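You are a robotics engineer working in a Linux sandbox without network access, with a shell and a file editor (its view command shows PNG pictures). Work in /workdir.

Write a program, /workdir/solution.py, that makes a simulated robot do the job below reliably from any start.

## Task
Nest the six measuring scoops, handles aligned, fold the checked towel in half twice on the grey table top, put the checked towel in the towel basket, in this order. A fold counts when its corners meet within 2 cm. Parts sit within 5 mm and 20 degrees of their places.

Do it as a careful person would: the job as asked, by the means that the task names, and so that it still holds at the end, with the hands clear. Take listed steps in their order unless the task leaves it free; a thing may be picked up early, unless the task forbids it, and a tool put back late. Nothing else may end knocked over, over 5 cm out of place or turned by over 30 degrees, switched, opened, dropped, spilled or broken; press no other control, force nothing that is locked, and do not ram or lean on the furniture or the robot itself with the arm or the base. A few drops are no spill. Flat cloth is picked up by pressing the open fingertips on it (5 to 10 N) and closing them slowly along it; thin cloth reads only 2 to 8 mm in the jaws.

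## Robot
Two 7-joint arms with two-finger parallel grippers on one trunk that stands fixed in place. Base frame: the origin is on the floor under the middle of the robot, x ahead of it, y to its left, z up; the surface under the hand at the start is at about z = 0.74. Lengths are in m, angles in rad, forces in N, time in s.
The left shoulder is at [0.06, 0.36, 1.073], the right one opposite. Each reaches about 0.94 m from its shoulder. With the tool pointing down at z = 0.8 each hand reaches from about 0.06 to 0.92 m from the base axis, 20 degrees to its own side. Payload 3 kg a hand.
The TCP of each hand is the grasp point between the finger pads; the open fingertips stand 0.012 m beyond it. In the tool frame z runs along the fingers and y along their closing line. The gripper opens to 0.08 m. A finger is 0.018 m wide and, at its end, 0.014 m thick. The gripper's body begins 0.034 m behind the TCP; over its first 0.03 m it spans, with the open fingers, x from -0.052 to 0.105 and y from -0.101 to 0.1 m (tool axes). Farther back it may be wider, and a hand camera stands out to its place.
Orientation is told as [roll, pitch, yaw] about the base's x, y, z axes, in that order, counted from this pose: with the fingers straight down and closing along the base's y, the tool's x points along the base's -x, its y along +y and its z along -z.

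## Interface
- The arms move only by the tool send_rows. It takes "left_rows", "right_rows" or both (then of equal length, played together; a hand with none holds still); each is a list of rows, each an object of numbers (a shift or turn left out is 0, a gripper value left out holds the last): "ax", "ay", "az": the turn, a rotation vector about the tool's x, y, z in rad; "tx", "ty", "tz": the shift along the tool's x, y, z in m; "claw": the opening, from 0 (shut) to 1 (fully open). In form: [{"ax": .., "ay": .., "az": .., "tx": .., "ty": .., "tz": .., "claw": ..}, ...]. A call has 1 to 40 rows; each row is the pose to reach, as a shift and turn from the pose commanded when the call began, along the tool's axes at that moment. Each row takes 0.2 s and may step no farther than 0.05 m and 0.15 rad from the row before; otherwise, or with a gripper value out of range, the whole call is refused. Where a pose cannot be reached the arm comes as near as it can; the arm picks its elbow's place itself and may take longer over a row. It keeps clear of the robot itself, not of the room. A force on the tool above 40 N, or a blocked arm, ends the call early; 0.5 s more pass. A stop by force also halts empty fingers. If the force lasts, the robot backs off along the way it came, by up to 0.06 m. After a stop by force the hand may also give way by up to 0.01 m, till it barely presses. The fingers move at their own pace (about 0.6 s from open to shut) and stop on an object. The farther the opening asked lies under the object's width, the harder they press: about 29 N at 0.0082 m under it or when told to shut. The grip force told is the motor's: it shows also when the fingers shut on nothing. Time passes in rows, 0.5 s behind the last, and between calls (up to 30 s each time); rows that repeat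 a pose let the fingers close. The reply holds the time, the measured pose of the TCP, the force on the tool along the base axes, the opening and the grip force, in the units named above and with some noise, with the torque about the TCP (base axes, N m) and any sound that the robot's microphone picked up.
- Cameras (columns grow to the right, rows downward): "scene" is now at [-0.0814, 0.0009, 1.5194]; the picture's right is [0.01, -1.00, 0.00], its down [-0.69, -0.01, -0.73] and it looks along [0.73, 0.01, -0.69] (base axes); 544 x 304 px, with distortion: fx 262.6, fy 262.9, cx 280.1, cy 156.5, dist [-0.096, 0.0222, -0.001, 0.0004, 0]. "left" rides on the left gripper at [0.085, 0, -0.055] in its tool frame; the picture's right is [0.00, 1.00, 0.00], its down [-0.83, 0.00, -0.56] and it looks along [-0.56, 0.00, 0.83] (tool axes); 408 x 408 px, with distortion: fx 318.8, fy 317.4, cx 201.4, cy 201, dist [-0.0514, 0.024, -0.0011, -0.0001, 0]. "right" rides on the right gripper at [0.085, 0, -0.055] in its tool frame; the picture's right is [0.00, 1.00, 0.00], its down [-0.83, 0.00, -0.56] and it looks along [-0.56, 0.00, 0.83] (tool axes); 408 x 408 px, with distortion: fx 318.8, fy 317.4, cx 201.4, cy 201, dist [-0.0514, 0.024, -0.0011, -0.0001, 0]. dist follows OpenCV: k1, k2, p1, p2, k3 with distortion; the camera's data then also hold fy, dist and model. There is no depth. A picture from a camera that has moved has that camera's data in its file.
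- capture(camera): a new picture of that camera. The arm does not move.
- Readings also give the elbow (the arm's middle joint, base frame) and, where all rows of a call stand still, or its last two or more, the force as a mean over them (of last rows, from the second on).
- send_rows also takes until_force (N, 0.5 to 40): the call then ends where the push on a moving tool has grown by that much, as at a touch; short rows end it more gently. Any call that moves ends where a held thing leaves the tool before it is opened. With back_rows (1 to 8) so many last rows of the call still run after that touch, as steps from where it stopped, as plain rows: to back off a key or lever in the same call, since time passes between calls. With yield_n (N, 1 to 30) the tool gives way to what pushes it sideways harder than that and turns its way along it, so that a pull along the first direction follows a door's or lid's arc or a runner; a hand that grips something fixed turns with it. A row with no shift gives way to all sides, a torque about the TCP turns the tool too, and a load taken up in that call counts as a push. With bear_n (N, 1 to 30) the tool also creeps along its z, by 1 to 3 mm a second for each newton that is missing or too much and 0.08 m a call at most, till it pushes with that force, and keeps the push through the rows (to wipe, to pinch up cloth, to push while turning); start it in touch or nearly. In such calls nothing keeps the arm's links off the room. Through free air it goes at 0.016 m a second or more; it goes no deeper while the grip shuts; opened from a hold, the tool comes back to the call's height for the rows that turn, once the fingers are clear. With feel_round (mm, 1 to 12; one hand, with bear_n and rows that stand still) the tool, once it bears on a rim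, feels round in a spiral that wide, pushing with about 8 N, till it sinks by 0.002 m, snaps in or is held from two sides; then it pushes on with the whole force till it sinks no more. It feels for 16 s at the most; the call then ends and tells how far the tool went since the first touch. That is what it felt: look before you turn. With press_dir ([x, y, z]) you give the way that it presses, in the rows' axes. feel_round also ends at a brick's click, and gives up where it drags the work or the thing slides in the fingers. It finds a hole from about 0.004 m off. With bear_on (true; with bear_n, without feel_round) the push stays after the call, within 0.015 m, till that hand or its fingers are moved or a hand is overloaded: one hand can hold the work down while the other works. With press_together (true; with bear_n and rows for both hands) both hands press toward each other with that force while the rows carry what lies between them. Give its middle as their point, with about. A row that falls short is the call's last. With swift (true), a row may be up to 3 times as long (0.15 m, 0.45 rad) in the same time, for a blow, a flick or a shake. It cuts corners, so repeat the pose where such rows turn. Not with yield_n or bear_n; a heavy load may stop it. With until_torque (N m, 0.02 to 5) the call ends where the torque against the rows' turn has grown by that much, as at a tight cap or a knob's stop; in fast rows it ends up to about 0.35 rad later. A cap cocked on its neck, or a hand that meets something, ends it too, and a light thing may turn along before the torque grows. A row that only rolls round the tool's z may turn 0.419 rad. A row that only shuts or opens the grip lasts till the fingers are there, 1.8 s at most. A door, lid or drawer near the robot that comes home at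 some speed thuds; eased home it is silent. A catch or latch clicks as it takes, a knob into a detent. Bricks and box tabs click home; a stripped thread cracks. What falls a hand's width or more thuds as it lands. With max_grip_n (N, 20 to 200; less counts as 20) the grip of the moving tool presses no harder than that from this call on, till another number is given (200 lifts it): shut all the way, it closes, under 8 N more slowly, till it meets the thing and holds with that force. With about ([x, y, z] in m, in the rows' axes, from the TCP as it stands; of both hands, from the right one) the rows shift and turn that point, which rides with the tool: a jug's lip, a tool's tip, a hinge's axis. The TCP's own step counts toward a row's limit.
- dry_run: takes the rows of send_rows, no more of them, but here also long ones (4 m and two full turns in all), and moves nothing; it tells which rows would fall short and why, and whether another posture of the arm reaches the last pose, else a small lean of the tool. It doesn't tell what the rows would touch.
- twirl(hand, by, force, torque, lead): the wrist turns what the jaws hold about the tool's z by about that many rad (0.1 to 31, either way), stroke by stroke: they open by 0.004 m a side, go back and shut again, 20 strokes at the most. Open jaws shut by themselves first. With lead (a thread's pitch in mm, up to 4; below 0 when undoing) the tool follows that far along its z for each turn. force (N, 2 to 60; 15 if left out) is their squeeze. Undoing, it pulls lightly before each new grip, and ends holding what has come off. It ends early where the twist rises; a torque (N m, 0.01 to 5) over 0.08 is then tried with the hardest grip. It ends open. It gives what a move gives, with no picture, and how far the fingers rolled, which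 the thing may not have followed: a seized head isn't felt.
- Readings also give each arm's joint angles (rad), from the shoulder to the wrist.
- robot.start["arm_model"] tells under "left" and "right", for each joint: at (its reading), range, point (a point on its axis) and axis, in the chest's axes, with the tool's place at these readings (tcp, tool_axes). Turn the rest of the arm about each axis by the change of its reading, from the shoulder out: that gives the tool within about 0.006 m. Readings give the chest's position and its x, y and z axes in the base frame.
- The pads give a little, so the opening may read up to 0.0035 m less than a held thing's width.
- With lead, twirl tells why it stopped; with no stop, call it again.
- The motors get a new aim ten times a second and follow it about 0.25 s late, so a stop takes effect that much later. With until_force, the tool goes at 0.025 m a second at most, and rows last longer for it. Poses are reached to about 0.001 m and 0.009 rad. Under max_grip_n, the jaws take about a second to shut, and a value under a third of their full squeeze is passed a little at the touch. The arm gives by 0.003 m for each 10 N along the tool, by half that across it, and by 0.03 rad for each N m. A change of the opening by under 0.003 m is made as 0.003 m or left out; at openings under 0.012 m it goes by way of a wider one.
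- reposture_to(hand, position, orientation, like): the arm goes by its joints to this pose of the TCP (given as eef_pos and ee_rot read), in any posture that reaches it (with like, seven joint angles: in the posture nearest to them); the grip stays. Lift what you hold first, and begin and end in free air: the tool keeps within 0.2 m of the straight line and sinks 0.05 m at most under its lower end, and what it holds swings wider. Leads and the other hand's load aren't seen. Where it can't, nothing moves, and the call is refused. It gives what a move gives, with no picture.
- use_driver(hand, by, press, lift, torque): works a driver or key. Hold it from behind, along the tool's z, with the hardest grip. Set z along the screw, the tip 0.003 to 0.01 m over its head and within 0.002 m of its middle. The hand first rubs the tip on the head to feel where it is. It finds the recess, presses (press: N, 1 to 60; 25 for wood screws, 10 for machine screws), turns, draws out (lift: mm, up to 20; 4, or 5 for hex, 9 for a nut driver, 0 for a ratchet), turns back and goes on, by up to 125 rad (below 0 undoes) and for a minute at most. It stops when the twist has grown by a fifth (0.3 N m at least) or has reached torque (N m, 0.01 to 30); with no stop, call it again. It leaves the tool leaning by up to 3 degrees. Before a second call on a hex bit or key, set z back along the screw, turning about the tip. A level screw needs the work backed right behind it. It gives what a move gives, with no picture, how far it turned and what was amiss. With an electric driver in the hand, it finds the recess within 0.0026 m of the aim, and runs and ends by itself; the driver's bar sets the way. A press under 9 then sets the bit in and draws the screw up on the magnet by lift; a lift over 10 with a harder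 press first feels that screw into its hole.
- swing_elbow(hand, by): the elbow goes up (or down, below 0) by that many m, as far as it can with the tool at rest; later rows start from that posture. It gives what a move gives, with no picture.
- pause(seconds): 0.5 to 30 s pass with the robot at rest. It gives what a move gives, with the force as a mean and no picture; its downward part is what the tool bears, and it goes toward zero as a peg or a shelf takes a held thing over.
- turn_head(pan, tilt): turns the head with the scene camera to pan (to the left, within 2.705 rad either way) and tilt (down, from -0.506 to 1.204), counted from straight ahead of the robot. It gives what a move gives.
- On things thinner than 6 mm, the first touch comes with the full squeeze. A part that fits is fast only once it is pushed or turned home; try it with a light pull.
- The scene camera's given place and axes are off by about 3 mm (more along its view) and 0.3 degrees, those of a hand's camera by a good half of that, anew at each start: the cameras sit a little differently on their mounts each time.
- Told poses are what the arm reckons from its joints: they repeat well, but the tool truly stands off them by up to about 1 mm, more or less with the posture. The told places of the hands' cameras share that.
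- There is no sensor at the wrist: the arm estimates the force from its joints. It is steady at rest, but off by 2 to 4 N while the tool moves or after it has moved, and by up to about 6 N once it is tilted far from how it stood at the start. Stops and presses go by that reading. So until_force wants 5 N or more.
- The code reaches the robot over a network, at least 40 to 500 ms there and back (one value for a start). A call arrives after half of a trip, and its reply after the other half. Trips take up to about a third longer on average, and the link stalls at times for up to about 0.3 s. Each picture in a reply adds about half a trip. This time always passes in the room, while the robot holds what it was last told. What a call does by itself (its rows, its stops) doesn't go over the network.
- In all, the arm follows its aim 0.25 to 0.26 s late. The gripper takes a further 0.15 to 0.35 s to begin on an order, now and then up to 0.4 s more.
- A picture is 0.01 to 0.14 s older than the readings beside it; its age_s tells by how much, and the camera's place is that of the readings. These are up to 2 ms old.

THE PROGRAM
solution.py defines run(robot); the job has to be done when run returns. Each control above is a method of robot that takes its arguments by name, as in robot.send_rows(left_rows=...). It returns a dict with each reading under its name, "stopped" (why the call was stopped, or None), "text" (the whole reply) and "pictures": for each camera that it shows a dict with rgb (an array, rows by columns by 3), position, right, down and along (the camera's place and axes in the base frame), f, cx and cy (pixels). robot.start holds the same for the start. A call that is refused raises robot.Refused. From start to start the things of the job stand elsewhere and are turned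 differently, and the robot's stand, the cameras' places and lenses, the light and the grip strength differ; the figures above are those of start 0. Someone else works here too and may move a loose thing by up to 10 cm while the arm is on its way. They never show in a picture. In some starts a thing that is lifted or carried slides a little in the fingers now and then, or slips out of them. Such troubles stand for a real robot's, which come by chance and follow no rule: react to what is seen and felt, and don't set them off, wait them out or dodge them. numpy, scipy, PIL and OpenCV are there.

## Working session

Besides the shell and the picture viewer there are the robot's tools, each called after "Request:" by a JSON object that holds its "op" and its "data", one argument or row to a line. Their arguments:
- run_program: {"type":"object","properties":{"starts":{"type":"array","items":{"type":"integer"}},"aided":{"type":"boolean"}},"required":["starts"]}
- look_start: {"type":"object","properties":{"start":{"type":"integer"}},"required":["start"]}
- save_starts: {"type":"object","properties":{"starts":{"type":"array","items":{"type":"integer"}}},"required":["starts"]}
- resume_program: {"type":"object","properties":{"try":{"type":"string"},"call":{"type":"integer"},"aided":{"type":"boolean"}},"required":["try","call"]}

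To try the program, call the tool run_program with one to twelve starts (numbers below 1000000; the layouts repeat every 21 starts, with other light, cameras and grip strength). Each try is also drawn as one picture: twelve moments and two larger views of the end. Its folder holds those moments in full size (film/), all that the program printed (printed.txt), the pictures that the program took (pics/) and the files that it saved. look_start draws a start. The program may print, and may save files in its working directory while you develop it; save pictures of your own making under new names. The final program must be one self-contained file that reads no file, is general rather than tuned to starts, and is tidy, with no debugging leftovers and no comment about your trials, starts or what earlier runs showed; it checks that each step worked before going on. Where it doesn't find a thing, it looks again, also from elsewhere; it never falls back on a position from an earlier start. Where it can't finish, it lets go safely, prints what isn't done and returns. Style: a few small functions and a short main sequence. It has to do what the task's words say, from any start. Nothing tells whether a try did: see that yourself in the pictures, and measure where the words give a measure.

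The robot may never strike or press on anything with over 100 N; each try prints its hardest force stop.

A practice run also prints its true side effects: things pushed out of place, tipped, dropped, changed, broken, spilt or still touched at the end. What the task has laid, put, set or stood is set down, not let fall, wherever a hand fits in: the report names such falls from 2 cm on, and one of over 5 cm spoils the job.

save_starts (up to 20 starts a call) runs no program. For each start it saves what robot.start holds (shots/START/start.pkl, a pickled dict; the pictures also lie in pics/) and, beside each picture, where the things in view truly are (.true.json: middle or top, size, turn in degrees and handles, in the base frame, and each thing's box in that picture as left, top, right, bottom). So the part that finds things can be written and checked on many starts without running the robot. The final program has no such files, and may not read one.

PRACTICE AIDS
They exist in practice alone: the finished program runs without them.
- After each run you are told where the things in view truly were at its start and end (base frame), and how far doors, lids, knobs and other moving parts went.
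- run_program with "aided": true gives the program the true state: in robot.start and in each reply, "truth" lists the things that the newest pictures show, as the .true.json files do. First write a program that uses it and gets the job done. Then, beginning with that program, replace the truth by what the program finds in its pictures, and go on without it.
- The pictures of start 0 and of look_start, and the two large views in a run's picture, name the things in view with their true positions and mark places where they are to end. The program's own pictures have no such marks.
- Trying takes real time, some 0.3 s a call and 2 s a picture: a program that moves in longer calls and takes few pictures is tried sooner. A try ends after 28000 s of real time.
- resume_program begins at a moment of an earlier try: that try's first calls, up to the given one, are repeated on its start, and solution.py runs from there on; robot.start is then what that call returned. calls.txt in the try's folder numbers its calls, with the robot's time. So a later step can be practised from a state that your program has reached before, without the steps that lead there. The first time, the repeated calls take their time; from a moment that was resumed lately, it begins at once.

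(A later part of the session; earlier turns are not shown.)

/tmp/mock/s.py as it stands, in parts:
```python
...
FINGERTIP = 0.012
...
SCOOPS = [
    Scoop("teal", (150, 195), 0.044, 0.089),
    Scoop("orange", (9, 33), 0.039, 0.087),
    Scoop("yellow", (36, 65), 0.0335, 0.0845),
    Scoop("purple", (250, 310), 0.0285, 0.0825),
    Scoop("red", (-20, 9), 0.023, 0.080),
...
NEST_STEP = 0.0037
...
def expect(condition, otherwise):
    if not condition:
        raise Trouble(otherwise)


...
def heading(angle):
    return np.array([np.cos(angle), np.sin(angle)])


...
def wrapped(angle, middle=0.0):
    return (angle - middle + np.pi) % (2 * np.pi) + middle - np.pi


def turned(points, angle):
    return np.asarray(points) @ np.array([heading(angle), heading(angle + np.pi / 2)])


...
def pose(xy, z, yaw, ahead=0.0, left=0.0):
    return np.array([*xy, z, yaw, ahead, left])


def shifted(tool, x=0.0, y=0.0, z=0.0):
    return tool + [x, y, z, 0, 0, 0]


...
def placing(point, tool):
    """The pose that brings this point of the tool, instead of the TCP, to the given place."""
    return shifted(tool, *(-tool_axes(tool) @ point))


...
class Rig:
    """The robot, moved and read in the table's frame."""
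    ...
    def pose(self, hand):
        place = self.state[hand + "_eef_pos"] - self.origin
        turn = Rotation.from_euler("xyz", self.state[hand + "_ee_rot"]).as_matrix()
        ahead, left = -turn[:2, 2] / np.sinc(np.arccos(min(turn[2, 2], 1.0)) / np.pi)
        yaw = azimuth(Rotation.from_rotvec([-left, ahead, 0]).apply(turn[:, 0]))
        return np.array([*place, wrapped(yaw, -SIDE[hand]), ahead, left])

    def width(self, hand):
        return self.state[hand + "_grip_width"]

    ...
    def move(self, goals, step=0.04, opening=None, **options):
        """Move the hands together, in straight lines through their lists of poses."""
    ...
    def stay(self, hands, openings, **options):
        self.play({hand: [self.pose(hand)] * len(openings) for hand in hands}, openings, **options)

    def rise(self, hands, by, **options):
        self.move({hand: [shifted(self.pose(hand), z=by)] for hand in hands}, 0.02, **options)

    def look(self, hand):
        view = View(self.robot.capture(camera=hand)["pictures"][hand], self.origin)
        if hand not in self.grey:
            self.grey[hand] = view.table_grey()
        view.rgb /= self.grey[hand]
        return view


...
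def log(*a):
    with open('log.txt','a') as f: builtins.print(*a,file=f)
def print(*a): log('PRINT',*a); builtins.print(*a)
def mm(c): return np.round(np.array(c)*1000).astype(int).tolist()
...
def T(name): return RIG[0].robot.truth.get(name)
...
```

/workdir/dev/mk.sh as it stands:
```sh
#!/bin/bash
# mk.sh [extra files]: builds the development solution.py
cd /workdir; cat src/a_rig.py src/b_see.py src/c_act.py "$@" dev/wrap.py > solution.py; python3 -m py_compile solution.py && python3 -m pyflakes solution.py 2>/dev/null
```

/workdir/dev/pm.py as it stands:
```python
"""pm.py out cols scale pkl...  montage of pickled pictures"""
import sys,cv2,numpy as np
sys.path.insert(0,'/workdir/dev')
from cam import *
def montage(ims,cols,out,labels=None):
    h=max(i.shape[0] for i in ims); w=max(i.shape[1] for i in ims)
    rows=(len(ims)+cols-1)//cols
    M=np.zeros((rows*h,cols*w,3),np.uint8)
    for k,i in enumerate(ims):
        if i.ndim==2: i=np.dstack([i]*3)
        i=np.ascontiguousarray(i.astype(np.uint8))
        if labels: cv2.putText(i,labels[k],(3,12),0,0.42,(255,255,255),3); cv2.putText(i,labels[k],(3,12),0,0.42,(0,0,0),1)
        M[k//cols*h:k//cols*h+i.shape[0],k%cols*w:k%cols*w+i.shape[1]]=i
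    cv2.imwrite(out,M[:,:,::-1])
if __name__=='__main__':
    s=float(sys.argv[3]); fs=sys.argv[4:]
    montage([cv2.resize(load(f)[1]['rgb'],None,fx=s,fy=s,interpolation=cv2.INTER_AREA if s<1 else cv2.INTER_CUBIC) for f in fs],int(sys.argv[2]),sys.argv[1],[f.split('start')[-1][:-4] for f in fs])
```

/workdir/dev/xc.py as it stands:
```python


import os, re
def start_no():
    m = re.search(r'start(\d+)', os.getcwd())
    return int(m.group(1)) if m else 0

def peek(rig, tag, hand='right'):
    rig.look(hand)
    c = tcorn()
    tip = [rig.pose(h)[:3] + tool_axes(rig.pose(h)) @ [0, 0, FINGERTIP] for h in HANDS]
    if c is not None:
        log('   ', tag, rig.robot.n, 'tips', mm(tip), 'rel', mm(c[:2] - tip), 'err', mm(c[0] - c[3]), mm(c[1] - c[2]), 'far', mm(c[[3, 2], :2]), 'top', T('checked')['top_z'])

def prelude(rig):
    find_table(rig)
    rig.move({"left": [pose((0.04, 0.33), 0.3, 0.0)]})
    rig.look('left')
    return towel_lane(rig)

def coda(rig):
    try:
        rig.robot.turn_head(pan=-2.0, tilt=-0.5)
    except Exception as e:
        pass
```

```bash
cd /workdir; cut -c1-150 runs/029_start49/log.txt | head -40; python3 - <<'E'
import re
for l in open('/workdir/runs/029_start49/arm.txt').read().splitlines()[8:30]:
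    p=l.split(' ',3); g=re.findall(r'\[[^\]]*\]|\d\.\d+',p[3]); print(p[0],p[1],p[2].split('>')[-1],*g[:4])
E
python3 dev/pm.py dev/m.png 4 1.0 runs/029_start49/v0[2-9]*.pkl runs/029_start49/v1[0-3]*.pkl
```

```text
edge 0.5129000000000001
    fit 3 find_scoop teal [114, 363, 52] 90 q0.80 err [2, 1, -2] 0 tilt 0
    fit 4 find_scoop orange [224, 358, 54] 90 q0.68 err [2, 1, 0] -0 tilt 0
    fit 5 pick_scoop orange [224, 358, 53] 90 q0.71 err [2, 1, -1] 0 tilt 0
    fit 6 lower_into orange [115, 364, 111] 91 q0.67 err [1, 2, -2] 1 tilt 0
    fit 7 find_scoop orange [114, 363, 58] 92 q0.79 err [2, 0, 0] -0 tilt 0
    fit 7 find_nest teal [114, 363, 52] 94 q0.52 err [3, 1, -2] 2 tilt 0
    fit 8 find_scoop yellow [324, 352, 55] 91 q0.70 err [2, 1, 1] 1 tilt 0
    fit 9 pick_scoop yellow [324, 352, 54] 90 q0.74 err [2, 1, 0] 0 tilt 0
    fit 10 lower_into yellow [114, 377, 113] 87 q0.20 err [-2, -14, -16] -6 tilt 55
PRINT setback: the scoop has slipped
    fit 11 find_scoop orange [51, 358, 57] 95 q0.66 err [3, 0, -1] -1 tilt 0
    fit 12 find_scoop orange [50, 359, 58] 96 q0.77 err [1, 1, 0] -0 tilt 0
    fit 12 find_nest teal [50, 359, 52] 101 q0.52 err [2, 1, -2] 5 tilt 0
    fit 15 find_scoop yellow [124, 428, 57] 80 q0.76 err [2, -1, -2] 0 tilt 3
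    fit 16 pick_scoop yellow [125, 428, 55] 80 q0.71 err [2, 0, -4] 0 tilt 3
  STOP 42 nest_scoops>add>add_scoop>pick_scoop stopped in row 5 (left hand): the force on the tool changed by as much as was asked; the c
PRINT setback: the fingers met something
    fit 17 find_scoop orange [50, 359, 57] 96 q0.77 err [2, 1, -1] -0 tilt 0
    fit 17 find_nest teal [50, 359, 51] 98 q0.53 err [3, 1, -3] 2 tilt 0
    fit 18 find_scoop yellow [125, 429, 57] 80 q0.75 err [1, -1, -3] -0 tilt 3
    fit 19 pick_scoop yellow [125, 429, 55] 80 q0.70 err [1, -1, -5] 0 tilt 3
  STOP 51 nest_scoops>add>add_scoop>pick_scoop stopped in row 5 (left hand): the force on the tool changed by as much as was asked; the c
PRINT setback: the fingers met something
    fit 20 find_scoop orange [50, 359, 58] 96 q0.77 err [1, 1, 0] -0 tilt 0
    fit 20 find_nest teal [50, 359, 51] 98 q0.52 err [2, 1, -3] 2 tilt 0
    fit 21 find_scoop yellow [125, 430, 57] 80 q0.73 err [2, 0, -3] 1 tilt 3
    fit 22 pick_scoop yellow [126, 429, 55] 80 q0.68 err [2, -1, -5] 1 tilt 3
  STOP 60 nest_scoops>add>add_scoop>pick_scoop stopped in row 5 (left hand): the force on the tool changed by as much as was asked; the c
PRINT setback: the fingers met something
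PRINT not done: the fingers met something
14 21.8 lower_into [0.626, 0.418, 0.856] [-0.0, -0.0, 1.57] 0.0168 [0.8, -0.1, -1.3]
16 22.8 lower_into [0.626, 0.418, 0.855] [-0.0, -0.0, 1.57] 0.0168 [0.7, 0.5, -0.8]
17 25.4 lower_into [0.626, 0.417, 0.806] [-0.0, -0.0, 1.57] 0.0168 [0.6, 0.7, 1.1]
18 26.6 add_scoop [0.625, 0.418, 0.806] [-0.0, 0.0, 1.57] 0.0281 [0.3, 0.3, 0.2]
19 27.9 add_scoop [0.624, 0.418, 0.845] [-0.0, 0.0, 1.57] 0.0281 [0.2, 1.3, -0.4]
20 29.1 find_scoop [0.628, 0.424, 0.869] [-0.0, 0.35, 1.57] 0.032 [-1.3, 1.2, -1.4]
22 31.2 find_scoop [0.831, 0.411, 0.869] [0.01, 0.35, 1.57] 0.032 [0.0, 0.8, -0.7]
24 32.8 pick_scoop [0.837, 0.401, 0.842] [-0.01, 0.0, 1.58] 0.032 [-0.5, -0.1, -0.2]
26 35.5 pick_scoop [0.836, 0.401, 0.796] [0.0, 0.0, 1.58] 0.032 [-0.5, -0.2, 0.9]
27 36.7 pick_scoop [0.836, 0.401, 0.796] [0.0, 0.0, 1.58] 0.0168 [-0.3, -0.3, 1.1]
28 40.3 lower_into [0.627, 0.413, 0.861] [0.01, 0.0, 1.58] 0.0172 [2.3, 1.0, -0.7]
30 41.9 find_scoop [0.625, 0.425, 0.868] [-0.01, 0.35, 1.6] 0.0324 [0.4, 1.1, -0.6]
32 43.2 find_scoop [0.558, 0.419, 0.87] [-0.0, 0.35, 1.66] 0.0324 [0.9, 1.2, 0.3]
34 45.7 find_scoop [0.837, 0.412, 0.869] [0.01, 0.35, 1.58] 0.0324 [0.4, 1.6, -0.8]
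36 49.1 find_scoop [0.552, 0.332, 1.039] [-0.0, -0.01, 0.0] 0.0796 [0.7, 2.0, -0.7]
38 52.4 find_scoop [0.646, 0.483, 0.869] [0.0, 0.35, 1.36] 0.032 [1.2, 1.4, 2.2]
40 53.9 pick_scoop [0.646, 0.478, 0.841] [0.0, 0.0, 1.4] 0.032 [0.0, 2.4, -0.8]
42 56.7 pick_scoop [0.646, 0.477, 0.805] [0.0, 0.0, 1.4] 0.032 [0.4, 0.9, 1.5]
43 57.5 let_go [0.646, 0.477, 0.806] [0.0, 0.0, 1.4] 0.032 [0.5, 0.8, 1.2]
44 59.1 let_go [0.646, 0.477, 0.884] [0.0, 0.0, 1.4] 0.032 [-0.3, 0.9, -0.5]
45 60.6 find_scoop [0.556, 0.417, 0.871] [0.0, 0.35, 1.66] 0.032 [-0.1, -0.2, 0.5]
47 62.2 find_scoop [0.648, 0.488, 0.869] [0.0, 0.35, 1.4] 0.032 [-1.6, 0.1, 0.0]
```

View /workdir/dev/m.png

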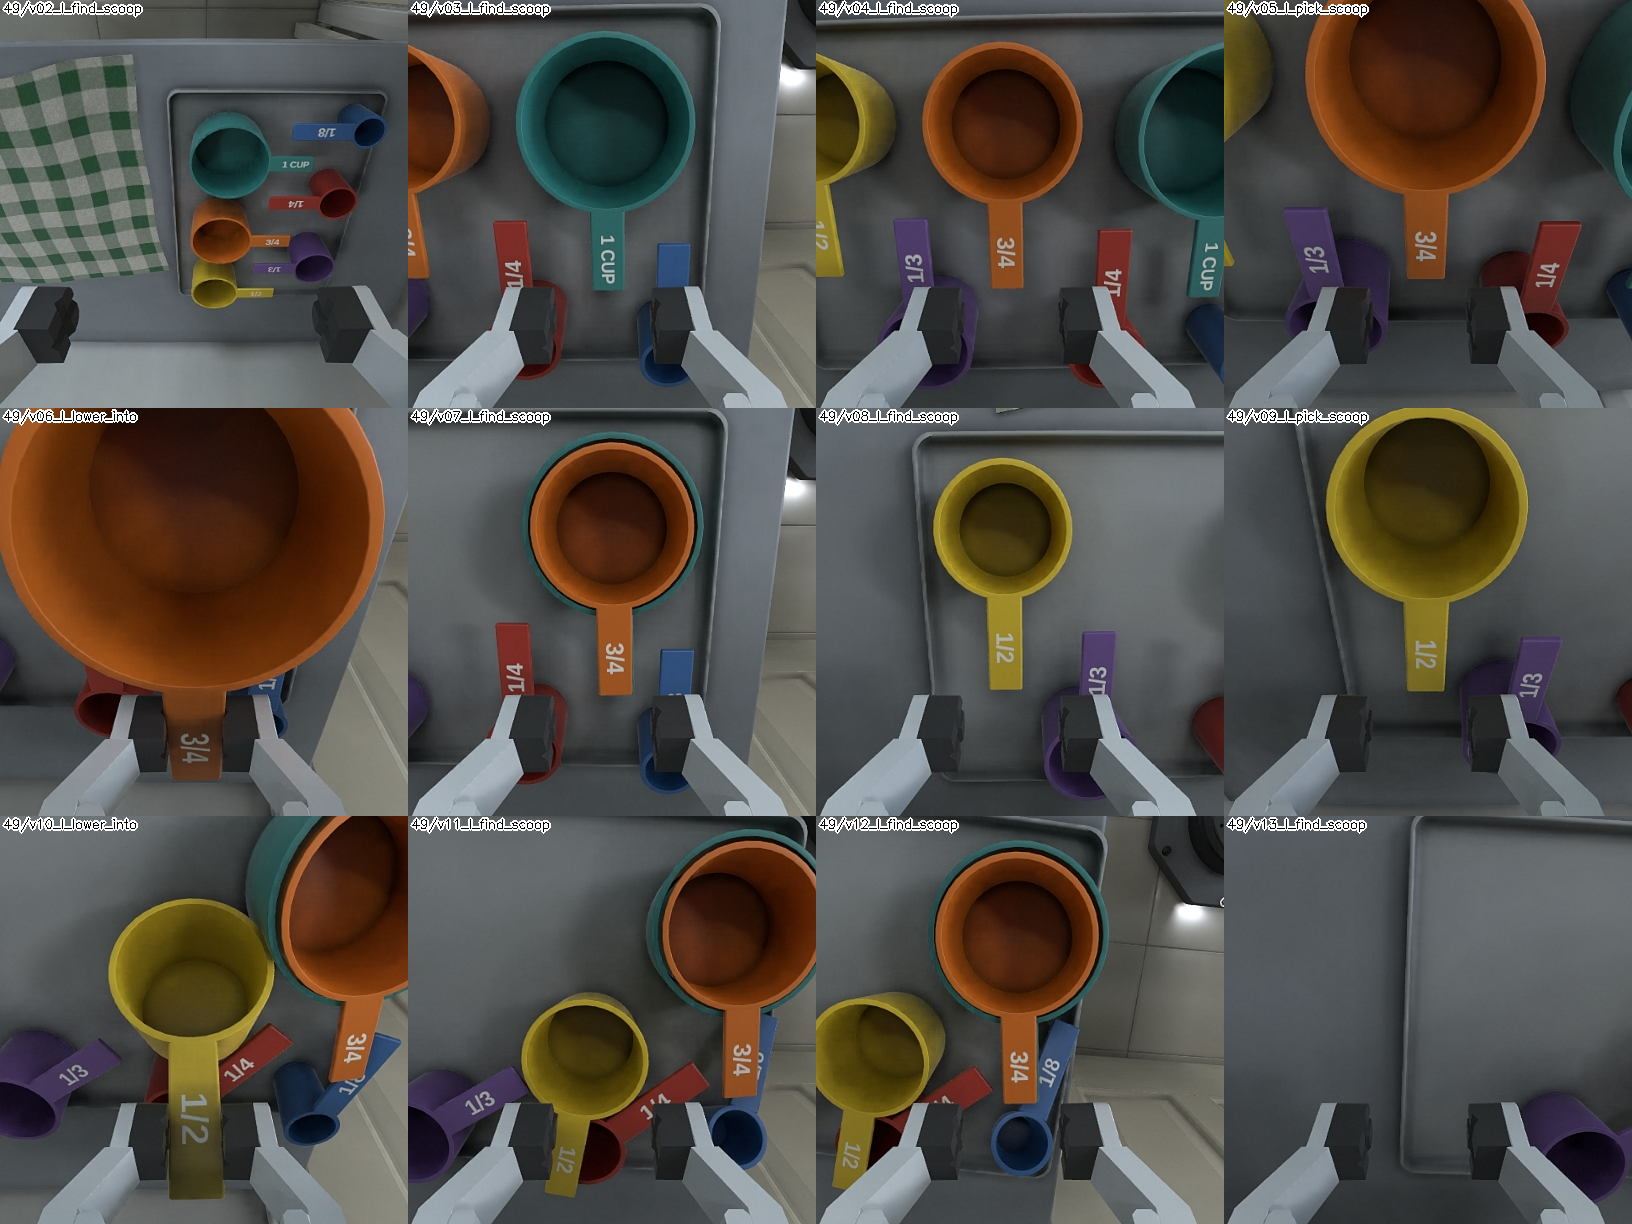

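```bash
cd /workdir; for s in 44 47 52; do echo == $s; grep -B2 -A5 -E "held thing left|has been moved" runs/029_start$s/log.txt | cut -c1-130 | grep -v "find_nest teal" | head -24; done; echo; grep -h "lower_into" runs/029*/log.txt runs/026*/log.txt | grep fit | awk '{print $NF}' | sort -n | uniq -c; echo == 48; grep -A14 "find_scoop blue" runs/029_start48/log.txt | cut -c1-130 | head -24
```

```text
== 44
    fit 8 find_scoop yellow [322, 201, 59] 90 q0.67 err [1, 1, 5] 0 tilt 0
    fit 9 pick_scoop yellow [322, 200, 57] 90 q0.73 err [1, -1, 3] 0 tilt 0
  STOP 28 nest_scoops>add>add_scoop>lower_into stopped in row 4 (left hand): the held thing left the tool; the commanded pose is n
PRINT setback: stopped in row 4 (left hand): the held thing left the tool; the commanded pose is now the measured one
    fit 10 find_scoop orange [112, 216, 62] 92 q0.73 err [0, -1, 4] -0 tilt 0
    fit 11 find_scoop yellow [321, 213, 59] 92 q0.69 err [1, 1, 5] 1 tilt 0
    fit 12 pick_scoop yellow [321, 212, 57] 91 q0.73 err [1, 0, 3] 0 tilt 0
    fit 13 lower_into yellow [112, 215, 122] 91 q0.66 err [0, -1, 2] -1 tilt 1
== 47
    fit 8 find_scoop yellow [318, 251, 55] 91 q0.68 err [-2, 1, 1] 1 tilt 0
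    fit 9 pick_scoop yellow [329, 278, 53] 90 q0.60 err [-3, -1, -1] 1 tilt 0
PRINT setback: the scoop has been moved
    fit 10 find_scoop orange [108, 263, 57] 90 q0.74 err [-3, 1, -1] 0 tilt 0
    fit 11 find_scoop yellow [329, 278, 55] 89 q0.68 err [-3, -1, 1] -0 tilt 0
    fit 12 find_scoop yellow [330, 279, 55] 89 q0.67 err [-2, 0, 1] -0 tilt 0
    fit 13 pick_scoop yellow [329, 279, 53] 90 q0.70 err [-3, 0, -1] 1 tilt 0
  STOP 38 nest_scoops>add>add_scoop>lower_into stopped in row 4 (left hand): the held thing left the tool; the commanded pose is n
PRINT setback: stopped in row 4 (left hand): the held thing left the tool; the commanded pose is now the measured one
    fit 14 find_scoop orange [108, 263, 58] 90 q0.74 err [-2, 1, 0] -0 tilt 0
    fit 15 find_scoop yellow [329, 293, 55] 94 q0.66 err [-2, 0, 1] -0 tilt 0
    fit 16 pick_scoop yellow [329, 294, 53] 95 q0.72 err [-2, 0, -1] 1 tilt 0
    fit 17 lower_into yellow [105, 264, 115] 90 q0.73 err [-3, 1, -3] -0 tilt 0
== 52
    fit 16 find_scoop red [162, 341, 59] -90 q0.75 err [-2, 1, 6] -0 tilt 0
    fit 17 pick_scoop red [162, 344, 56] -90 q0.67 err [-2, 3, 3] 0 tilt 0
  STOP 56 nest_scoops>add>add_scoop>lower_into stopped in row 5 (left hand): the held thing left the tool; the commanded pose is n
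PRINT setback: stopped in row 5 (left hand): the held thing left the tool; the commanded pose is now the measured one
    fit 18 find_scoop purple [113, 216, 66] 88 q0.79 err [1, -2, 1] -1 tilt 0
    fit 18 find_nest orange [112, 213, 61] 92 q0.63 err [2, -2, 3] 1 tilt 0
    fit 18 find_nest yellow [112, 214, 65] 90 q0.69 err [1, -1, 3] 0 tilt 0
    fit 19 find_scoop red [158, 311, 62] -93 q0.76 err [-2, 3, 4] -0 tilt 3

     38 0
     25 1
      2 2
      5 3
      3 4
      1 55
== 48
    fit 20 find_scoop blue [75, 456, 57] -90 q0.82 err [-1, 3, 4] 0 tilt 0
    fit 21 pick_scoop blue [75, 457, 56] -90 q0.69 err [-1, 4, 3] 0 tilt 0
    fit 22 lower_into blue [112, 312, 130] 89 q0.59 err [1, -3, 2] -0 tilt 1
  STOP 73 nest_scoops>add>add_scoop>lower_into stopped in row 11 (left hand): the force on the tool changed by as much as was aske
    fit 23 find_scoop blue [108, 320, 77] 81 q0.81 err [0, -2, 4] -1 tilt 0
    fit 23 find_nest teal [74, 346, 49] 77 q0.00 err [-39, 33, -5] -12 tilt 0
    fit 23 find_nest orange [113, 314, 63] 80 q0.53 err [1, -2, 5] -14 tilt 0
    fit 23 find_nest yellow [112, 315, 66] 84 q0.59 err [0, -1, 4] -11 tilt 0
    fit 23 find_nest purple [110, 317, 67] 85 q0.47 err [1, -1, 2] -10 tilt 0
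    fit 23 find_nest red [112, 315, 95] 74 q0.17 err [5, -4, 26] -20 tilt 0
PRINT setback: a scoop does not sit in the nest
PRINT setback: the red scoop is not in sight
PRINT setback: the red scoop is not in sight
PRINT setback: the red scoop is not in sight
PRINT not done: the red scoop is not in sight
```

```bash
cd /workdir; python3 - <<'E'
import re
L=open('/workdir/runs/029_start44/arm.txt').read().splitlines()
for l in L[-14:]:
    p=l.split(' ',3); g=re.findall(r'\[[^\]]*\]|\d\.\d+',p[3]); print(p[0],p[1],p[2].split('>')[-1],*g[:5],'|',*g[5:7])
import glob
for d in sorted(glob.glob('/workdir/runs/029*')):
    best=(0,)
    for l in open(d+'/arm.txt'):
        p=l.split(' ',3); g=re.findall(r'\[[^\]]*\]|\d\.\d+',p[3]); e=eval(g[4])
        if e[1]>best[0]: best=(e[1],e,p[2].split('>')[-1],p[0],g[0],g[1])
    print(d[-2:],*best[1:])
E
```

```text
154 333.1 fold_over [0.663, 0.043, 0.916] [-0.35, -0.15, -1.55] 0.0603 [2.5, 0.5, 1.4] [0.37, 0.37, 1.19] | [0.664, -0.144, 0.914] [0.36, -0.15, 1.54]
155 338.2 park_left [0.474, 0.197, 0.99] [0.01, 0.03, 0.27] 0.0603 [1.8, -0.6, 3.6] [0.12, 0.43, 1.39] | [0.664, -0.142, 0.915] [0.36, -0.15, 1.54]
156 342.8 survey [0.474, 0.197, 0.99] [0.01, 0.03, 0.27] 0.0603 [1.8, 0.0, 2.9] [0.12, 0.43, 1.39] | [0.583, -0.1, 1.147] [0.0, 0.59, -3.13]
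158 347.1 slide [0.474, 0.197, 0.99] [0.01, 0.03, 0.27] 0.0603 [2.0, -1.3, 3.4] [0.12, 0.43, 1.39] | [0.623, -0.048, 0.763] [-0.0, 0.0, 3.14]
159 349.1 slide [0.474, 0.197, 0.99] [0.01, 0.03, 0.27] 0.0603 [2.0, -1.2, 3.3] [0.12, 0.43, 1.39] | [0.624, -0.047, 0.756] [-0.0, -0.0, 3.14]
160 352.5 slide [0.474, 0.197, 0.99] [0.01, 0.03, 0.27] 0.0603 [1.7, -1.0, 3.6] [0.12, 0.43, 1.39] | [0.626, -0.008, 0.755] [0.01, -0.0, 1.48]
161 354.1 slide [0.474, 0.197, 0.99] [0.01, 0.03, 0.27] 0.0603 [1.7, -1.1, 3.5] [0.12, 0.43, 1.39] | [0.624, -0.008, 0.811] [0.0, 0.0, 1.48]
162 358.0 survey [0.474, 0.197, 0.99] [0.01, 0.03, 0.27] 0.0603 [2.0, -0.8, 2.9] [0.12, 0.43, 1.39] | [0.584, -0.01, 1.147] [-0.0, 0.59, -3.14]
164 361.7 slide [0.474, 0.197, 0.99] [0.01, 0.03, 0.27] 0.0603 [2.1, -0.4, 2.1] [0.12, 0.43, 1.39] | [0.625, -0.008, 0.763] [0.0, 0.01, 3.14]
165 363.7 slide [0.474, 0.197, 0.99] [0.01, 0.03, 0.27] 0.0603 [2.2, -0.4, 2.1] [0.12, 0.43, 1.39] | [0.626, -0.007, 0.755] [0.0, 0.01, 3.14]
166 365.7 slide [0.474, 0.197, 0.99] [0.01, 0.03, 0.27] 0.0603 [2.2, -0.5, 2.0] [0.12, 0.43, 1.39] | [0.586, -0.01, 0.755] [0.0, -0.0, 3.11]
167 367.4 slide [0.474, 0.197, 0.99] [0.01, 0.03, 0.27] 0.0603 [2.1, -0.4, 2.0] [0.12, 0.43, 1.39] | [0.584, -0.01, 0.811] [0.0, -0.01, 3.11]
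168 370.8 survey [0.474, 0.197, 0.99] [0.01, 0.03, 0.27] 0.0603 [1.4, 0.2, 2.6] [0.12, 0.43, 1.39] | [0.583, -0.01, 1.146] [-0.0, 0.59, 3.14]
170 372.6 draw_in [0.475, 0.197, 0.99] [0.01, 0.03, 0.27] 0.08 [1.4, 0.2, 2.5] [0.12, 0.44, 1.38] | [0.582, -0.01, 1.146] [-0.0, 0.59, 3.14]
44 [0.12, 0.44, 1.38] draw_in 170 [0.475, 0.197, 0.99] [0.01, 0.03, 0.27]
45 [0.04, 0.4, 1.4] park_left 108 [0.453, 0.273, 1.0] [0.0, 0.0, 0.5]
46 [0.07, 0.42, 1.4] park_left 110 [0.454, 0.223, 1.0] [0.0, 0.0, 0.5]
47 [0.05, 0.41, 1.4] park_left 127 [0.455, 0.27, 1.0] [-0.0, 0.0, 0.5]
48 [0.34, 0.4, 1.23] pick_scoop 38 [0.784, 0.392, 0.842] [0.0, 0.0, -1.57]
49 [0.28, 0.41, 1.31] find_scoop 38 [0.646, 0.483, 0.869] [0.0, 0.35, 1.36]
50 [0.36, 0.43, 1.2] pick_scoop 40 [0.784, 0.444, 0.796] [0.0, -0.0, -1.57]
51 [0.03, 0.41, 1.39] park_left 110 [0.453, 0.322, 1.0] [0.0, -0.0, 0.49]
52 [0.07, 0.42, 1.39] park_left 119 [0.454, 0.222, 1.0] [-0.0, -0.0, 0.5]
53 [0.07, 0.42, 1.4] park_left 112 [0.456, 0.218, 1.001] [-0.0, 0.0, 0.5]
54 [0.07, 0.42, 1.39] park_left 110 [0.454, 0.22, 1.0] [-0.0, -0.0, 0.5]
55 [0.04, 0.4, 1.4] park_left 108 [0.457, 0.272, 1.0] [-0.01, 0.0, 0.49]
```

```bash
cd /workdir; cat > dev/x2.py <<'E'

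def struth(rig, scoop):
    t = T(scoop.name); a = np.radians(t['yaw'])
    return np.r_[np.array(t['centre'][:2]) - rig.origin[:2] - (scoop.handle_end - scoop.radius) / 2 * heading(a), t['foot_top_z'][1] - 0.74, a]

def speek(rig, scoop, tag):
    rig.look('left'); t = T(scoop.name); p = rig.pose('left')
    rel = turned(np.array(t['centre'][:2]) - rig.origin[:2] - p[:2], -p[3])
    log('   ', scoop.name, tag, rig.robot.n, 't=%.1f' % rig.robot.t, 'z', mm(p[2]), 'rel', mm([*rel, t['centre'][2] - 0.74 - p[2]]), 'tilt', t['tilt'], 'yaw', t['yaw'], 'foot', mm(t['foot_top_z'][0] - 0.74), 'w', rig.width('left'), 'elbow', mm(rig.state['left_elbow']))

def pinch(scoop, at, depth=0.015):
    yaw = wrapped(at[3] - np.pi / 2, -0.8)
    return placing([0, 0, FINGERTIP], pose(at[:2] - (scoop.radius - 0.0025) * heading(at[3]), at[2] - depth, yaw, *(0.05 * heading(at[3]))))

def run(robot):
    rig = Rig(robot); rig.origin[0] = 0.5125
    rig.move({"left": [pose((0.04, 0.33), 0.3, 0.0)]}, opening=0.02)
    rig.look('left')
    for level, scoop in enumerate(SCOOPS):
        if not level: continue
        for attempt in range(3):
            try:
                at = struth(rig, scoop); g = pinch(scoop, at)
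                rig.move({'left': [shifted(g, z=0.07)]}, opening=0.02)
                speek(rig, scoop, 'hover')
                if T(scoop.name)['tilt'] > 10: return
                g = pinch(scoop, struth(rig, scoop))
                rig.move({'left': [shifted(g, z=0.025)]})
                expect(not rig.move({'left': [g]}, 0.01, until_force=7), 'met')
                rig.stay(['left'], [0.0], max_grip_n=30)
                speek(rig, scoop, 'shut')
                goal = struth(rig, SCOOPS[level - 1]) + [0, 0, NEST_STEP, 0]; goal[3] = np.pi / 2
                down = pinch(scoop, goal); over = shifted(down, z=0.06)
                rig.move({'left': [pose(g[:2], over[2], *g[3:])]}, 0.02)
                speek(rig, scoop, 'up')
                rig.move({'left': [(rig.pose('left') + over) / 2]}, 0.02)
                speek(rig, scoop, 'half')
                rig.move({'left': [over]}, 0.02)
                speek(rig, scoop, 'over')
                rig.move({'left': [shifted(down, z=0.013)]}, 0.005, until_force=6)
                speek(rig, scoop, 'down')
                rig.stay(['left'], [0.014], max_grip_n=200)
                rig.rise(['left'], 0.06)
                rig.look('left')
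                log('  nest', [(mm((struth(rig, s) - struth(rig, SCOOPS[0]))[:3]), T(s.name)['yaw']) for s in SCOOPS[:level + 1]])
                break
            except Trouble as e:
                print('setback', e); speek(rig, scoop, 'lost'); rig.stay(['left'], [0.02], max_grip_n=200); rig.rise(['left'], 0.06)
                rig.move({"left": [pose((0.04, 0.33), 0.3, 0.0)]}, opening=0.02); speek(rig, scoop, 'seen')
    coda(rig)
E
dev/mk.sh dev/xc.py dev/x2.py
```

```text
(no output)
```

Request:
{"op": "run_program", "data": {
  "starts": [24,41,44,47,49,52],
  "aided": true
}}

```text
start 24: the program ran to its end; ended at 122 s after 88 calls; force stops 0; side effects: none; picture: runs/030_start24/film.png
truly, at the start (base frame, m): orange measuring scoop middle [0.735, 0.281, 0.769], turned 90.0 degrees; yellow measuring scoop middle [0.835, 0.276, 0.769], turned 90.0 degrees; purple measuring scoop middle [0.785, 0.358, 0.769], turned -90.0 degrees; red measuring scoop middle [0.677, 0.362, 0.769], turned -90.0 degrees; blue measuring scoop middle [0.589, 0.373, 0.768], turned -90.0 degrees; checked towel middle [0.726, -0.04, 0.741], its own corners [[0.548, 0.167, 0.741], [0.581, -0.255, 0.741], [0.897, -0.241, 0.741], [0.864, 0.181, 0.742]], 100% lying open; grey table top top [0.78, -0.06, 0.74], turned -90.0 degrees; towel basket top [0.723, -0.44, 0.744], turned -90.0 degrees; door lever middle [0.389, 0.622, 1.021], turned to -0.0 degrees (shut 0.0, open 40.0); teal measuring scoop middle [0.625, 0.285, 0.769], turned 90.0 degrees; towel basket middle [0.723, -0.44, 0.76], turned -90.0 degrees; draining tray middle [0.723, 0.315, 0.747], turned -90.0 degrees
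truly, at the end (base frame, m): orange measuring scoop middle [0.624, 0.285, 0.773], turned 91.0 degrees; yellow measuring scoop middle [0.623, 0.289, 0.777], turned 89.0 degrees; purple measuring scoop middle [0.623, 0.292, 0.781], turned 91.0 degrees; red measuring scoop middle [0.628, 0.294, 0.784], turned 81.0 degrees; blue measuring scoop middle [0.623, 0.297, 0.788], turned 89.0 degrees; checked towel middle [0.726, -0.04, 0.741], its own corners [[0.548, 0.167, 0.741], [0.581, -0.255, 0.741], [0.897, -0.241, 0.741], [0.864, 0.181, 0.742]], 100% lying open; grey table top top [0.78, -0.06, 0.74], turned -90.0 degrees; towel basket top [0.723, -0.44, 0.744], turned -90.0 degrees; teal measuring scoop middle [0.625, 0.281, 0.769], turned 90.0 degrees; draining tray middle [0.723, 0.315, 0.747], turned -90.0 degrees; towel basket middle [0.723, -0.44, 0.76], turned -90.0 degrees
truly, parts that move: door lever turns from 0 (shut) to 40 (open) degrees: -0 at the start, -0 to -0 on the way, -0 at the end

start 41: the program ran to its end; ended at 122 s after 88 calls; force stops 0; side effects: none; picture: runs/030_start41/film.png
truly, at the start (base frame, m): orange measuring scoop middle [0.735, 0.381, 0.769], turned 90.0 degrees; yellow measuring scoop middle [0.835, 0.377, 0.769], turned 90.0 degrees; purple measuring scoop middle [0.785, 0.458, 0.769], turned -90.0 degrees; red measuring scoop middle [0.677, 0.462, 0.769], turned -90.0 degrees; blue measuring scoop middle [0.589, 0.473, 0.768], turned -90.0 degrees; checked towel middle [0.748, 0.018, 0.741], its own corners [[0.574, 0.228, 0.741], [0.6, -0.195, 0.741], [0.916, -0.186, 0.741], [0.89, 0.237, 0.742]], 100% lying open; grey table top top [0.78, 0.04, 0.74], turned -90.0 degrees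; towel basket top [0.723, -0.34, 0.744], turned -90.0 degrees; teal measuring scoop middle [0.625, 0.386, 0.769], turned 90.0 degrees; door lever middle [0.389, 0.722, 1.021], turned to -0.0 degrees (shut 0.0, open 40.0); draining tray middle [0.723, 0.415, 0.747], turned -90.0 degrees
truly, at the end (base frame, m): orange measuring scoop middle [0.624, 0.387, 0.773], turned 90.0 degrees; yellow measuring scoop middle [0.624, 0.389, 0.777], turned 94.0 degrees; purple measuring scoop middle [0.627, 0.392, 0.781], turned 90.0 degrees; red measuring scoop middle [0.629, 0.394, 0.784], turned 87.0 degrees; blue measuring scoop middle [0.627, 0.396, 0.788], turned 90.0 degrees; checked towel middle [0.748, 0.018, 0.741], its own corners [[0.574, 0.228, 0.741], [0.6, -0.195, 0.741], [0.916, -0.186, 0.741], [0.89, 0.237, 0.742]], 100% lying open; grey table top top [0.78, 0.04, 0.74], turned -90.0 degrees; teal measuring scoop middle [0.625, 0.386, 0.769], turned 90.0 degrees; draining tray middle [0.723, 0.415, 0.747], turned -90.0 degrees
truly, parts that move: door lever turns from 0 (shut) to 40 (open) degrees: -0 at the start, -0 to -0 on the way, -0 at the end

start 44: the program crashed; ended at 52 s after 40 calls; force stops 0; side effects: none; picture: runs/030_start44/film.png
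truly, at the start (base frame, m): orange measuring scoop middle [0.735, 0.231, 0.769], turned 90.0 degrees; yellow measuring scoop middle [0.835, 0.226, 0.769], turned 90.0 degrees; purple measuring scoop middle [0.785, 0.308, 0.769], turned -90.0 degrees; red measuring scoop middle [0.677, 0.312, 0.769], turned -90.0 degrees; blue measuring scoop middle [0.589, 0.323, 0.768], turned -90.0 degrees; checked towel middle [0.782, -0.121, 0.741], its own corners [[0.616, 0.095, 0.741], [0.626, -0.328, 0.741], [0.942, -0.331, 0.741], [0.932, 0.092, 0.742]], 100% lying open; grey table top top [0.78, -0.11, 0.74], turned -90.0 degrees; towel basket top [0.723, -0.49, 0.744], turned -90.0 degrees; teal measuring scoop middle [0.625, 0.235, 0.769], turned 90.0 degrees; draining tray middle [0.723, 0.265, 0.747], turned -90.0 degrees; door lever middle [0.389, 0.572, 1.021], turned to -0.0 degrees (shut 0.0, open 40.0)
truly, at the end (base frame, m): orange measuring scoop middle [0.625, 0.236, 0.773], turned 90.0 degrees; yellow measuring scoop middle [0.624, 0.239, 0.777], turned 91.0 degrees; purple measuring scoop middle [0.821, 0.218, 0.769], turned -93.0 degrees; red measuring scoop middle [0.677, 0.312, 0.769], turned -90.0 degrees; blue measuring scoop middle [0.589, 0.323, 0.768], turned -90.0 degrees; checked towel middle [0.782, -0.121, 0.741], its own corners [[0.616, 0.095, 0.741], [0.626, -0.328, 0.741], [0.942, -0.331, 0.741], [0.932, 0.092, 0.742]], 100% lying open; grey table top top [0.78, -0.11, 0.74], turned -90.0 degrees; towel basket top [0.723, -0.49, 0.744], turned -90.0 degrees; draining tray middle [0.723, 0.265, 0.747], turned -90.0 degrees; teal measuring scoop middle [0.625, 0.235, 0.769], turned 90.0 degrees
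truly, parts that move: door lever turns from 0 (shut) to 40 (open) degrees: -0 at the start, -0 to -0 on the way, -0 at the end
setback stopped in row 25 (left hand): the arm was blocked; the commanded pose is now the measured one
Traceback (most recent call last):
  File "solution.py", line 725, in run
    rig.move({'left': [shifted(g, z=0.07)]}, opening=0.02)
    ~~~~~~~~^^^^^^^^^^^^^^^^^^^^^^^^^^^^^^^^^^^^^^^^^^^^^^
  File "solution.py", line 147, in move
    return self.play(paths, [opening] * len(legs), **options)
           ~~~~~~~~~^^^^^^^^^^^^^^^^^^^^^^^^^^^^^^^^^^^^^^^^^
  File "solution.py", line 130, in play
    expect("until_force" in options, self.state["stopped"])
    ~~~~~~^^^^^^^^^^^^^^^^^^^^^^^^^^^^^^^^^^^^^^^^^^^^^^^^^
  File "solution.py", line 45, in expect
    raise Trouble(otherwise)
<run_path>.Trouble: stopped in row 25 (left hand): the arm was blocked; the commanded pose is now the measured one

During handling of the above exception, another exception occurred:

Traceback (most recent call last):
  File "solution.py", line 819, in run
    _run(Spy(robot))
    ~~~~^^^^^^^^^^^^
  File "solution.py", line 749, in run
    print('setback', e); speek(rig, scoop, 'lost'); rig.stay(['left'], [0.02], max_grip_n=200); rig.rise(['left'], 0.06)
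                                                                                                ~~~~~~~~^^^^^^^^^^^^^^^^
  File "solution.py", line 153, in rise
    self.move({hand: [shifted(self.pose(hand), z=by)] for hand in hands}, 0.02, **options)
    ~~~~~~~~~^^^^^^^^^^^^^^^^^^^^^^^^^^^^^^^^^^^^^^^^^^^^^^^^^^^^^^^^^^^^^^^^^^^^^^^^^^^^^
  File "solution.py", line 147, in move
    return self.play(paths, [opening] * len(legs), **options)
           ~~~~~~~~~^^^^^^^^^^^^^^^^^^^^^^^^^^^^^^^^^^^^^^^^^
  File "solution.py", line 130, in play
    expect("until_force" in options, self.state["stopped"])
    ~~~~~~^^^^^^^^^^^^^^^^^^^^^^^^^^^^^^^^^^^^^^^^^^^^^^^^^
  File "solution.py", line 45, in expect
    raise Trouble(otherwise)
<run_path>.Trouble: stopped in row 2 (left hand): the arm was blocked; the commanded pose is now the measured one

start 47: the program ran to its end; ended at 107 s after 88 calls; force stops 0; side effects: none; picture: runs/030_start47/film.png
truly, at the start (base frame, m): orange measuring scoop middle [0.735, 0.281, 0.769], turned 90.0 degrees; yellow measuring scoop middle [0.835, 0.276, 0.769], turned 90.0 degrees; purple measuring scoop middle [0.785, 0.358, 0.769], turned -90.0 degrees; red measuring scoop middle [0.677, 0.362, 0.769], turned -90.0 degrees; blue measuring scoop middle [0.589, 0.373, 0.768], turned -90.0 degrees; checked towel middle [0.777, -0.064, 0.741], its own corners [[0.618, 0.157, 0.741], [0.614, -0.266, 0.741], [0.93, -0.279, 0.741], [0.933, 0.145, 0.742]], 100% lying open; grey table top top [0.78, -0.06, 0.74], turned -90.0 degrees; towel basket top [0.723, -0.44, 0.744], turned -90.0 degrees; teal measuring scoop middle [0.625, 0.285, 0.769], turned 90.0 degrees; draining tray middle [0.723, 0.315,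 0.747], turned -90.0 degrees; door lever middle [0.389, 0.622, 1.021], turned to -0.0 degrees (shut 0.0, open 40.0)
truly, at the end (base frame, m): orange measuring scoop middle [0.625, 0.286, 0.773], turned 91.0 degrees; yellow measuring scoop middle [0.625, 0.287, 0.777], turned 91.0 degrees; purple measuring scoop middle [0.625, 0.289, 0.781], turned 90.0 degrees; red measuring scoop middle [0.624, 0.293, 0.784], turned 90.0 degrees; blue measuring scoop middle [0.628, 0.297, 0.788], turned 85.0 degrees; checked towel middle [0.777, -0.064, 0.741], its own corners [[0.618, 0.157, 0.741], [0.614, -0.266, 0.741], [0.93, -0.279, 0.741], [0.933, 0.145, 0.742]], 100% lying open; grey table top top [0.78, -0.06, 0.74], turned -90.0 degrees; teal measuring scoop middle [0.625, 0.285, 0.769], turned 90.0 degrees; draining tray middle [0.723, 0.315, 0.747], turned -90.0 degrees
truly, parts that move: door lever turns from 0 (shut) to 40 (open) degrees: -0 at the start, -0 to -0 on the way, -0 at the end

start 49: the program ran to its end; ended at 109 s after 88 calls; force stops 0; side effects: none; picture: runs/030_start49/film.png
truly, at the start (base frame, m): orange measuring scoop middle [0.735, 0.381, 0.769], turned 90.0 degrees; yellow measuring scoop middle [0.835, 0.376, 0.769], turned 90.0 degrees; purple measuring scoop middle [0.785, 0.458, 0.769], turned -90.0 degrees; red measuring scoop middle [0.677, 0.462, 0.769], turned -90.0 degrees; blue measuring scoop middle [0.589, 0.473, 0.768], turned -90.0 degrees; checked towel middle [0.706, 0.058, 0.741], its own corners [[0.524, 0.261, 0.741], [0.566, -0.16, 0.741], [0.881, -0.139, 0.741], [0.84, 0.282, 0.742]], 100% lying open; grey table top top [0.781, 0.04, 0.74], turned -90.0 degrees; towel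 basket top [0.723, -0.34, 0.744], turned -90.0 degrees; door lever middle [0.389, 0.722, 1.021], turned to -0.0 degrees (shut 0.0, open 40.0); teal measuring scoop middle [0.625, 0.385, 0.769], turned 90.0 degrees; draining tray middle [0.723, 0.415, 0.747], turned -90.0 degrees
truly, at the end (base frame, m): orange measuring scoop middle [0.625, 0.386, 0.773], turned 90.0 degrees; yellow measuring scoop middle [0.625, 0.387, 0.777], turned 93.0 degrees; purple measuring scoop middle [0.731, 0.442, 0.769], turned -95.0 degrees; red measuring scoop middle [0.733, 0.499, 0.773], turned 90.0 degrees; blue measuring scoop middle [0.733, 0.5, 0.776], turned 91.0 degrees; checked towel middle [0.706, 0.058, 0.741], its own corners [[0.524, 0.261, 0.741], [0.566, -0.16, 0.741], [0.881, -0.139, 0.741], [0.84, 0.282, 0.742]], 100% lying open; grey table top top [0.781, 0.04, 0.74], turned -90.0 degrees; towel basket top [0.723, -0.34, 0.744], turned -90.0 degrees; draining tray middle [0.723, 0.415, 0.747], turned -90.0 degrees; teal measuring scoop middle [0.625, 0.385, 0.769], turned 90.0 degrees
truly, parts that move: door lever turns from 0 (shut) to 40 (open) degrees: -0 at the start, -0 to -0 on the way, -0 at the end

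start 52: the program crashed; ended at 40 s after 40 calls; force stops 0; side effects: panel door leaf is still touched; picture: runs/030_start52/film.png
truly, at the start (base frame, m): orange measuring scoop middle [0.735, 0.231, 0.769], turned 90.0 degrees; yellow measuring scoop middle [0.835, 0.227, 0.769], turned 90.0 degrees; purple measuring scoop middle [0.785, 0.308, 0.769], turned -90.0 degrees; red measuring scoop middle [0.677, 0.312, 0.769], turned -90.0 degrees; blue measuring scoop middle [0.589, 0.323, 0.768], turned -90.0 degrees; checked towel middle [0.696, -0.115, 0.741], its own corners [[0.52, 0.094, 0.741], [0.549, -0.329, 0.741], [0.865, -0.317, 0.741], [0.836, 0.105, 0.742]], 100% lying open; grey table top top [0.78, -0.11, 0.74], turned -90.0 degrees; towel basket top [0.723, -0.49, 0.744], turned -90.0 degrees; teal measuring scoop middle [0.625, 0.236, 0.769], turned 90.0 degrees; draining tray middle [0.723, 0.265, 0.747], turned -90.0 degrees; door lever middle [0.389, 0.572, 1.021], turned to -0.0 degrees (shut 0.0, open 40.0)
truly, at the end (base frame, m): orange measuring scoop middle [0.625, 0.237, 0.773], turned 90.0 degrees; yellow measuring scoop middle [0.626, 0.239, 0.777], turned 87.0 degrees; purple measuring scoop middle [0.785, 0.308, 0.769], turned -90.0 degrees; red measuring scoop middle [0.677, 0.312, 0.769], turned -90.0 degrees; blue measuring scoop middle [0.589, 0.323, 0.768], turned -90.0 degrees; checked towel middle [0.696, -0.115, 0.741], its own corners [[0.52, 0.094, 0.741], [0.549, -0.329, 0.741], [0.865, -0.317, 0.741], [0.836, 0.105, 0.742]], 100% lying open; grey table top top [0.78, -0.11, 0.74], turned -90.0 degrees; towel basket top [0.723, -0.49, 0.744], turned -90.0 degrees; draining tray middle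 [0.723, 0.265, 0.747], turned -90.0 degrees; teal measuring scoop middle [0.625, 0.236, 0.769], turned 90.0 degrees
truly, parts that move: door lever turns from 0 (shut) to 40 (open) degrees: -0 at the start, -0 to -0 on the way, -0 at the end
setback stopped in row 25 (left hand): the arm was blocked; the commanded pose is now the measured one
Traceback (most recent call last):
  File "solution.py", line 725, in run
    rig.move({'left': [shifted(g, z=0.07)]}, opening=0.02)
    ~~~~~~~~^^^^^^^^^^^^^^^^^^^^^^^^^^^^^^^^^^^^^^^^^^^^^^
  File "solution.py", line 147, in move
    return self.play(paths, [opening] * len(legs), **options)
           ~~~~~~~~~^^^^^^^^^^^^^^^^^^^^^^^^^^^^^^^^^^^^^^^^^
  File "solution.py", line 130, in play
    expect("until_force" in options, self.state["stopped"])
    ~~~~~~^^^^^^^^^^^^^^^^^^^^^^^^^^^^^^^^^^^^^^^^^^^^^^^^^
  File "solution.py", line 45, in expect
    raise Trouble(otherwise)
<run_path>.Trouble: stopped in row 25 (left hand): the arm was blocked; the commanded pose is now the measured one

During handling of the above exception, another exception occurred:

Traceback (most recent call last):
  File "solution.py", line 819, in run
    _run(Spy(robot))
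    ~~~~^^^^^^^^^^^^
  File "solution.py", line 749, in run
    print('setback', e); speek(rig, scoop, 'lost'); rig.stay(['left'], [0.02], max_grip_n=200); rig.rise(['left'], 0.06)
                                                                                                ~~~~~~~~^^^^^^^^^^^^^^^^
  File "solution.py", line 153, in rise
    self.move({hand: [shifted(self.pose(hand), z=by)] for hand in hands}, 0.02, **options)
    ~~~~~~~~~^^^^^^^^^^^^^^^^^^^^^^^^^^^^^^^^^^^^^^^^^^^^^^^^^^^^^^^^^^^^^^^^^^^^^^^^^^^^^
  File "solution.py", line 147, in move
    return self.play(paths, [opening] * len(legs), **options)
           ~~~~~~~~~^^^^^^^^^^^^^^^^^^^^^^^^^^^^^^^^^^^^^^^^^
  File "solution.py", line 130, in play
    expect("until_force" in options, self.state["stopped"])
    ~~~~~~^^^^^^^^^^^^^^^^^^^^^^^^^^^^^^^^^^^^^^^^^^^^^^^^^
  File "solution.py", line 45, in expect
    raise Trouble(otherwise)
<run_path>.Trouble: stopped in row 3 (left hand): the arm was blocked; the commanded pose is now the measured one
```

```bash
cd /workdir; sed 's/, /,/g' runs/030_start44/log.txt | cut -c1-170; for s in 24 41 47 49 52; do echo == $s; grep -B2 -A3 -E "STOP|NOTE|PRINT" runs/030_start$s/log.txt | sed 's/, /,/g'| cut -c1-150 | head -14; tail -1 runs/030_start$s/log.txt| sed 's/, /,/g'; done
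```

```text
    orange hover 2 t=4.4 z 122 rel [0,61,-93] tilt 0 yaw 90.0 foot 4 w 0.0204 elbow [322,290,1255]
    orange shut 3 t=9.5 z 49 rel [0,60,-20] tilt 0 yaw 90.0 foot 4 w 0.0034 elbow [342,284,1219]
    orange up 4 t=11.5 z 115 rel [0,61,-20] tilt 0 yaw 90.0 foot 69 w 0.0036 elbow [323,289,1253]
    orange half 5 t=13.3 z 115 rel [0,60,-21] tilt 0 yaw 90.0 foot 69 w 0.0036 elbow [294,293,1291]
    orange over 6 t=15.1 z 115 rel [0,61,-20] tilt 0 yaw 90.0 foot 69 w 0.0036 elbow [263,297,1321]
    orange down 7 t=18.4 z 68 rel [0,60,-21] tilt 0 yaw 90.0 foot 21 w 0.0036 elbow [286,291,1298]
  nest [([0,0,0],90.0),([0,-1,4],90.0)]
    yellow hover 9 t=24.6 z 122 rel [-1,57,-93] tilt 0 yaw 90.0 foot 4 w 0.0196 elbow [373,280,1119]
    yellow shut 10 t=29.7 z 51 rel [0,57,-22] tilt 0 yaw 90.0 foot 5 w 0.0034 elbow [377,280,1068]
    yellow up 11 t=31.7 z 118 rel [0,57,-21] tilt 1 yaw 91.0 foot 72 w 0.0036 elbow [374,280,1114]
    yellow half 12 t=34.1 z 118 rel [0,57,-21] tilt 1 yaw 90.0 foot 72 w 0.0036 elbow [319,290,1260]
    yellow over 13 t=36.5 z 119 rel [0,57,-21] tilt 0 yaw 91.0 foot 73 w 0.0036 elbow [261,299,1323]
    yellow down 14 t=39.7 z 72 rel [-1,56,-22] tilt 0 yaw 95.0 foot 25 w 0.0032 elbow [284,292,1301]
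  nest [([0,0,0],90.0),([0,-1,4],90.0),([-1,1,8],91.0)]
  STOP 37  stopped in row 25 (left hand): the arm was blocked; the commanded pose is now the measured
PRINT setback stopped in row 25 (left hand): the arm was blocked; the commanded pose is now the measured one
    purple lost 16 t=49.1 z 120 rel [-19,137,-91] tilt 0 yaw -93.0 foot 4 w 0.0203 elbow [335,432,1233]
  STOP 40  stopped in row 2 (left hand): the arm was blocked; the commanded pose is now the measured 
== 24
  nest [([0,0,0],90.0),([-1,3,4],91.0),([-2,5,8],89.0),([-2,7,11],91.0),([-1,7,15],81.0),([-3,9,19],89.0)]
== 41
  nest [([0,0,0],90.0),([-1,-1,4],90.0),([1,0,8],94.0),([2,2,11],90.0),([3,2,15],87.0),([2,3,19],90.0)]
== 47
  nest [([0,0,0],90.0),([0,0,4],91.0),([0,-1,8],91.0),([0,-1,11],90.0),([-1,2,15],90.0),([0,5,19],85.0)]
== 49
  nest [([0,0,0],90.0),([0,-1,4],90.0),([1,-1,8],93.0),([108,106,-1],-95.0),([108,108,3],90.0),([109,108,7],91.0)]
== 52
    yellow down 14 t=29.7 z 72 rel [1,57,-23] tilt 0 yaw 85.0 foot 23 w 0.0034 elbow [284,293,1301]
  nest [([0,0,0],90.0),([0,-1,4],90.0),([0,0,8],87.0)]
  STOP 37  stopped in row 25 (left hand): the arm was blocked; the commanded pose is now the measured
PRINT setback stopped in row 25 (left hand): the arm was blocked; the commanded pose is now the measured one
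    purple lost 16 t=37.9 z 124 rel [-1,40,-95] tilt 0 yaw -90.0 foot 4 w 0.0204 elbow [337,432,1230]
  STOP 40  stopped in row 3 (left hand): the arm was blocked; the commanded pose is now the measured 
  STOP 40  stopped in row 3 (left hand): the arm was blocked; the commanded pose is now the measured 
```

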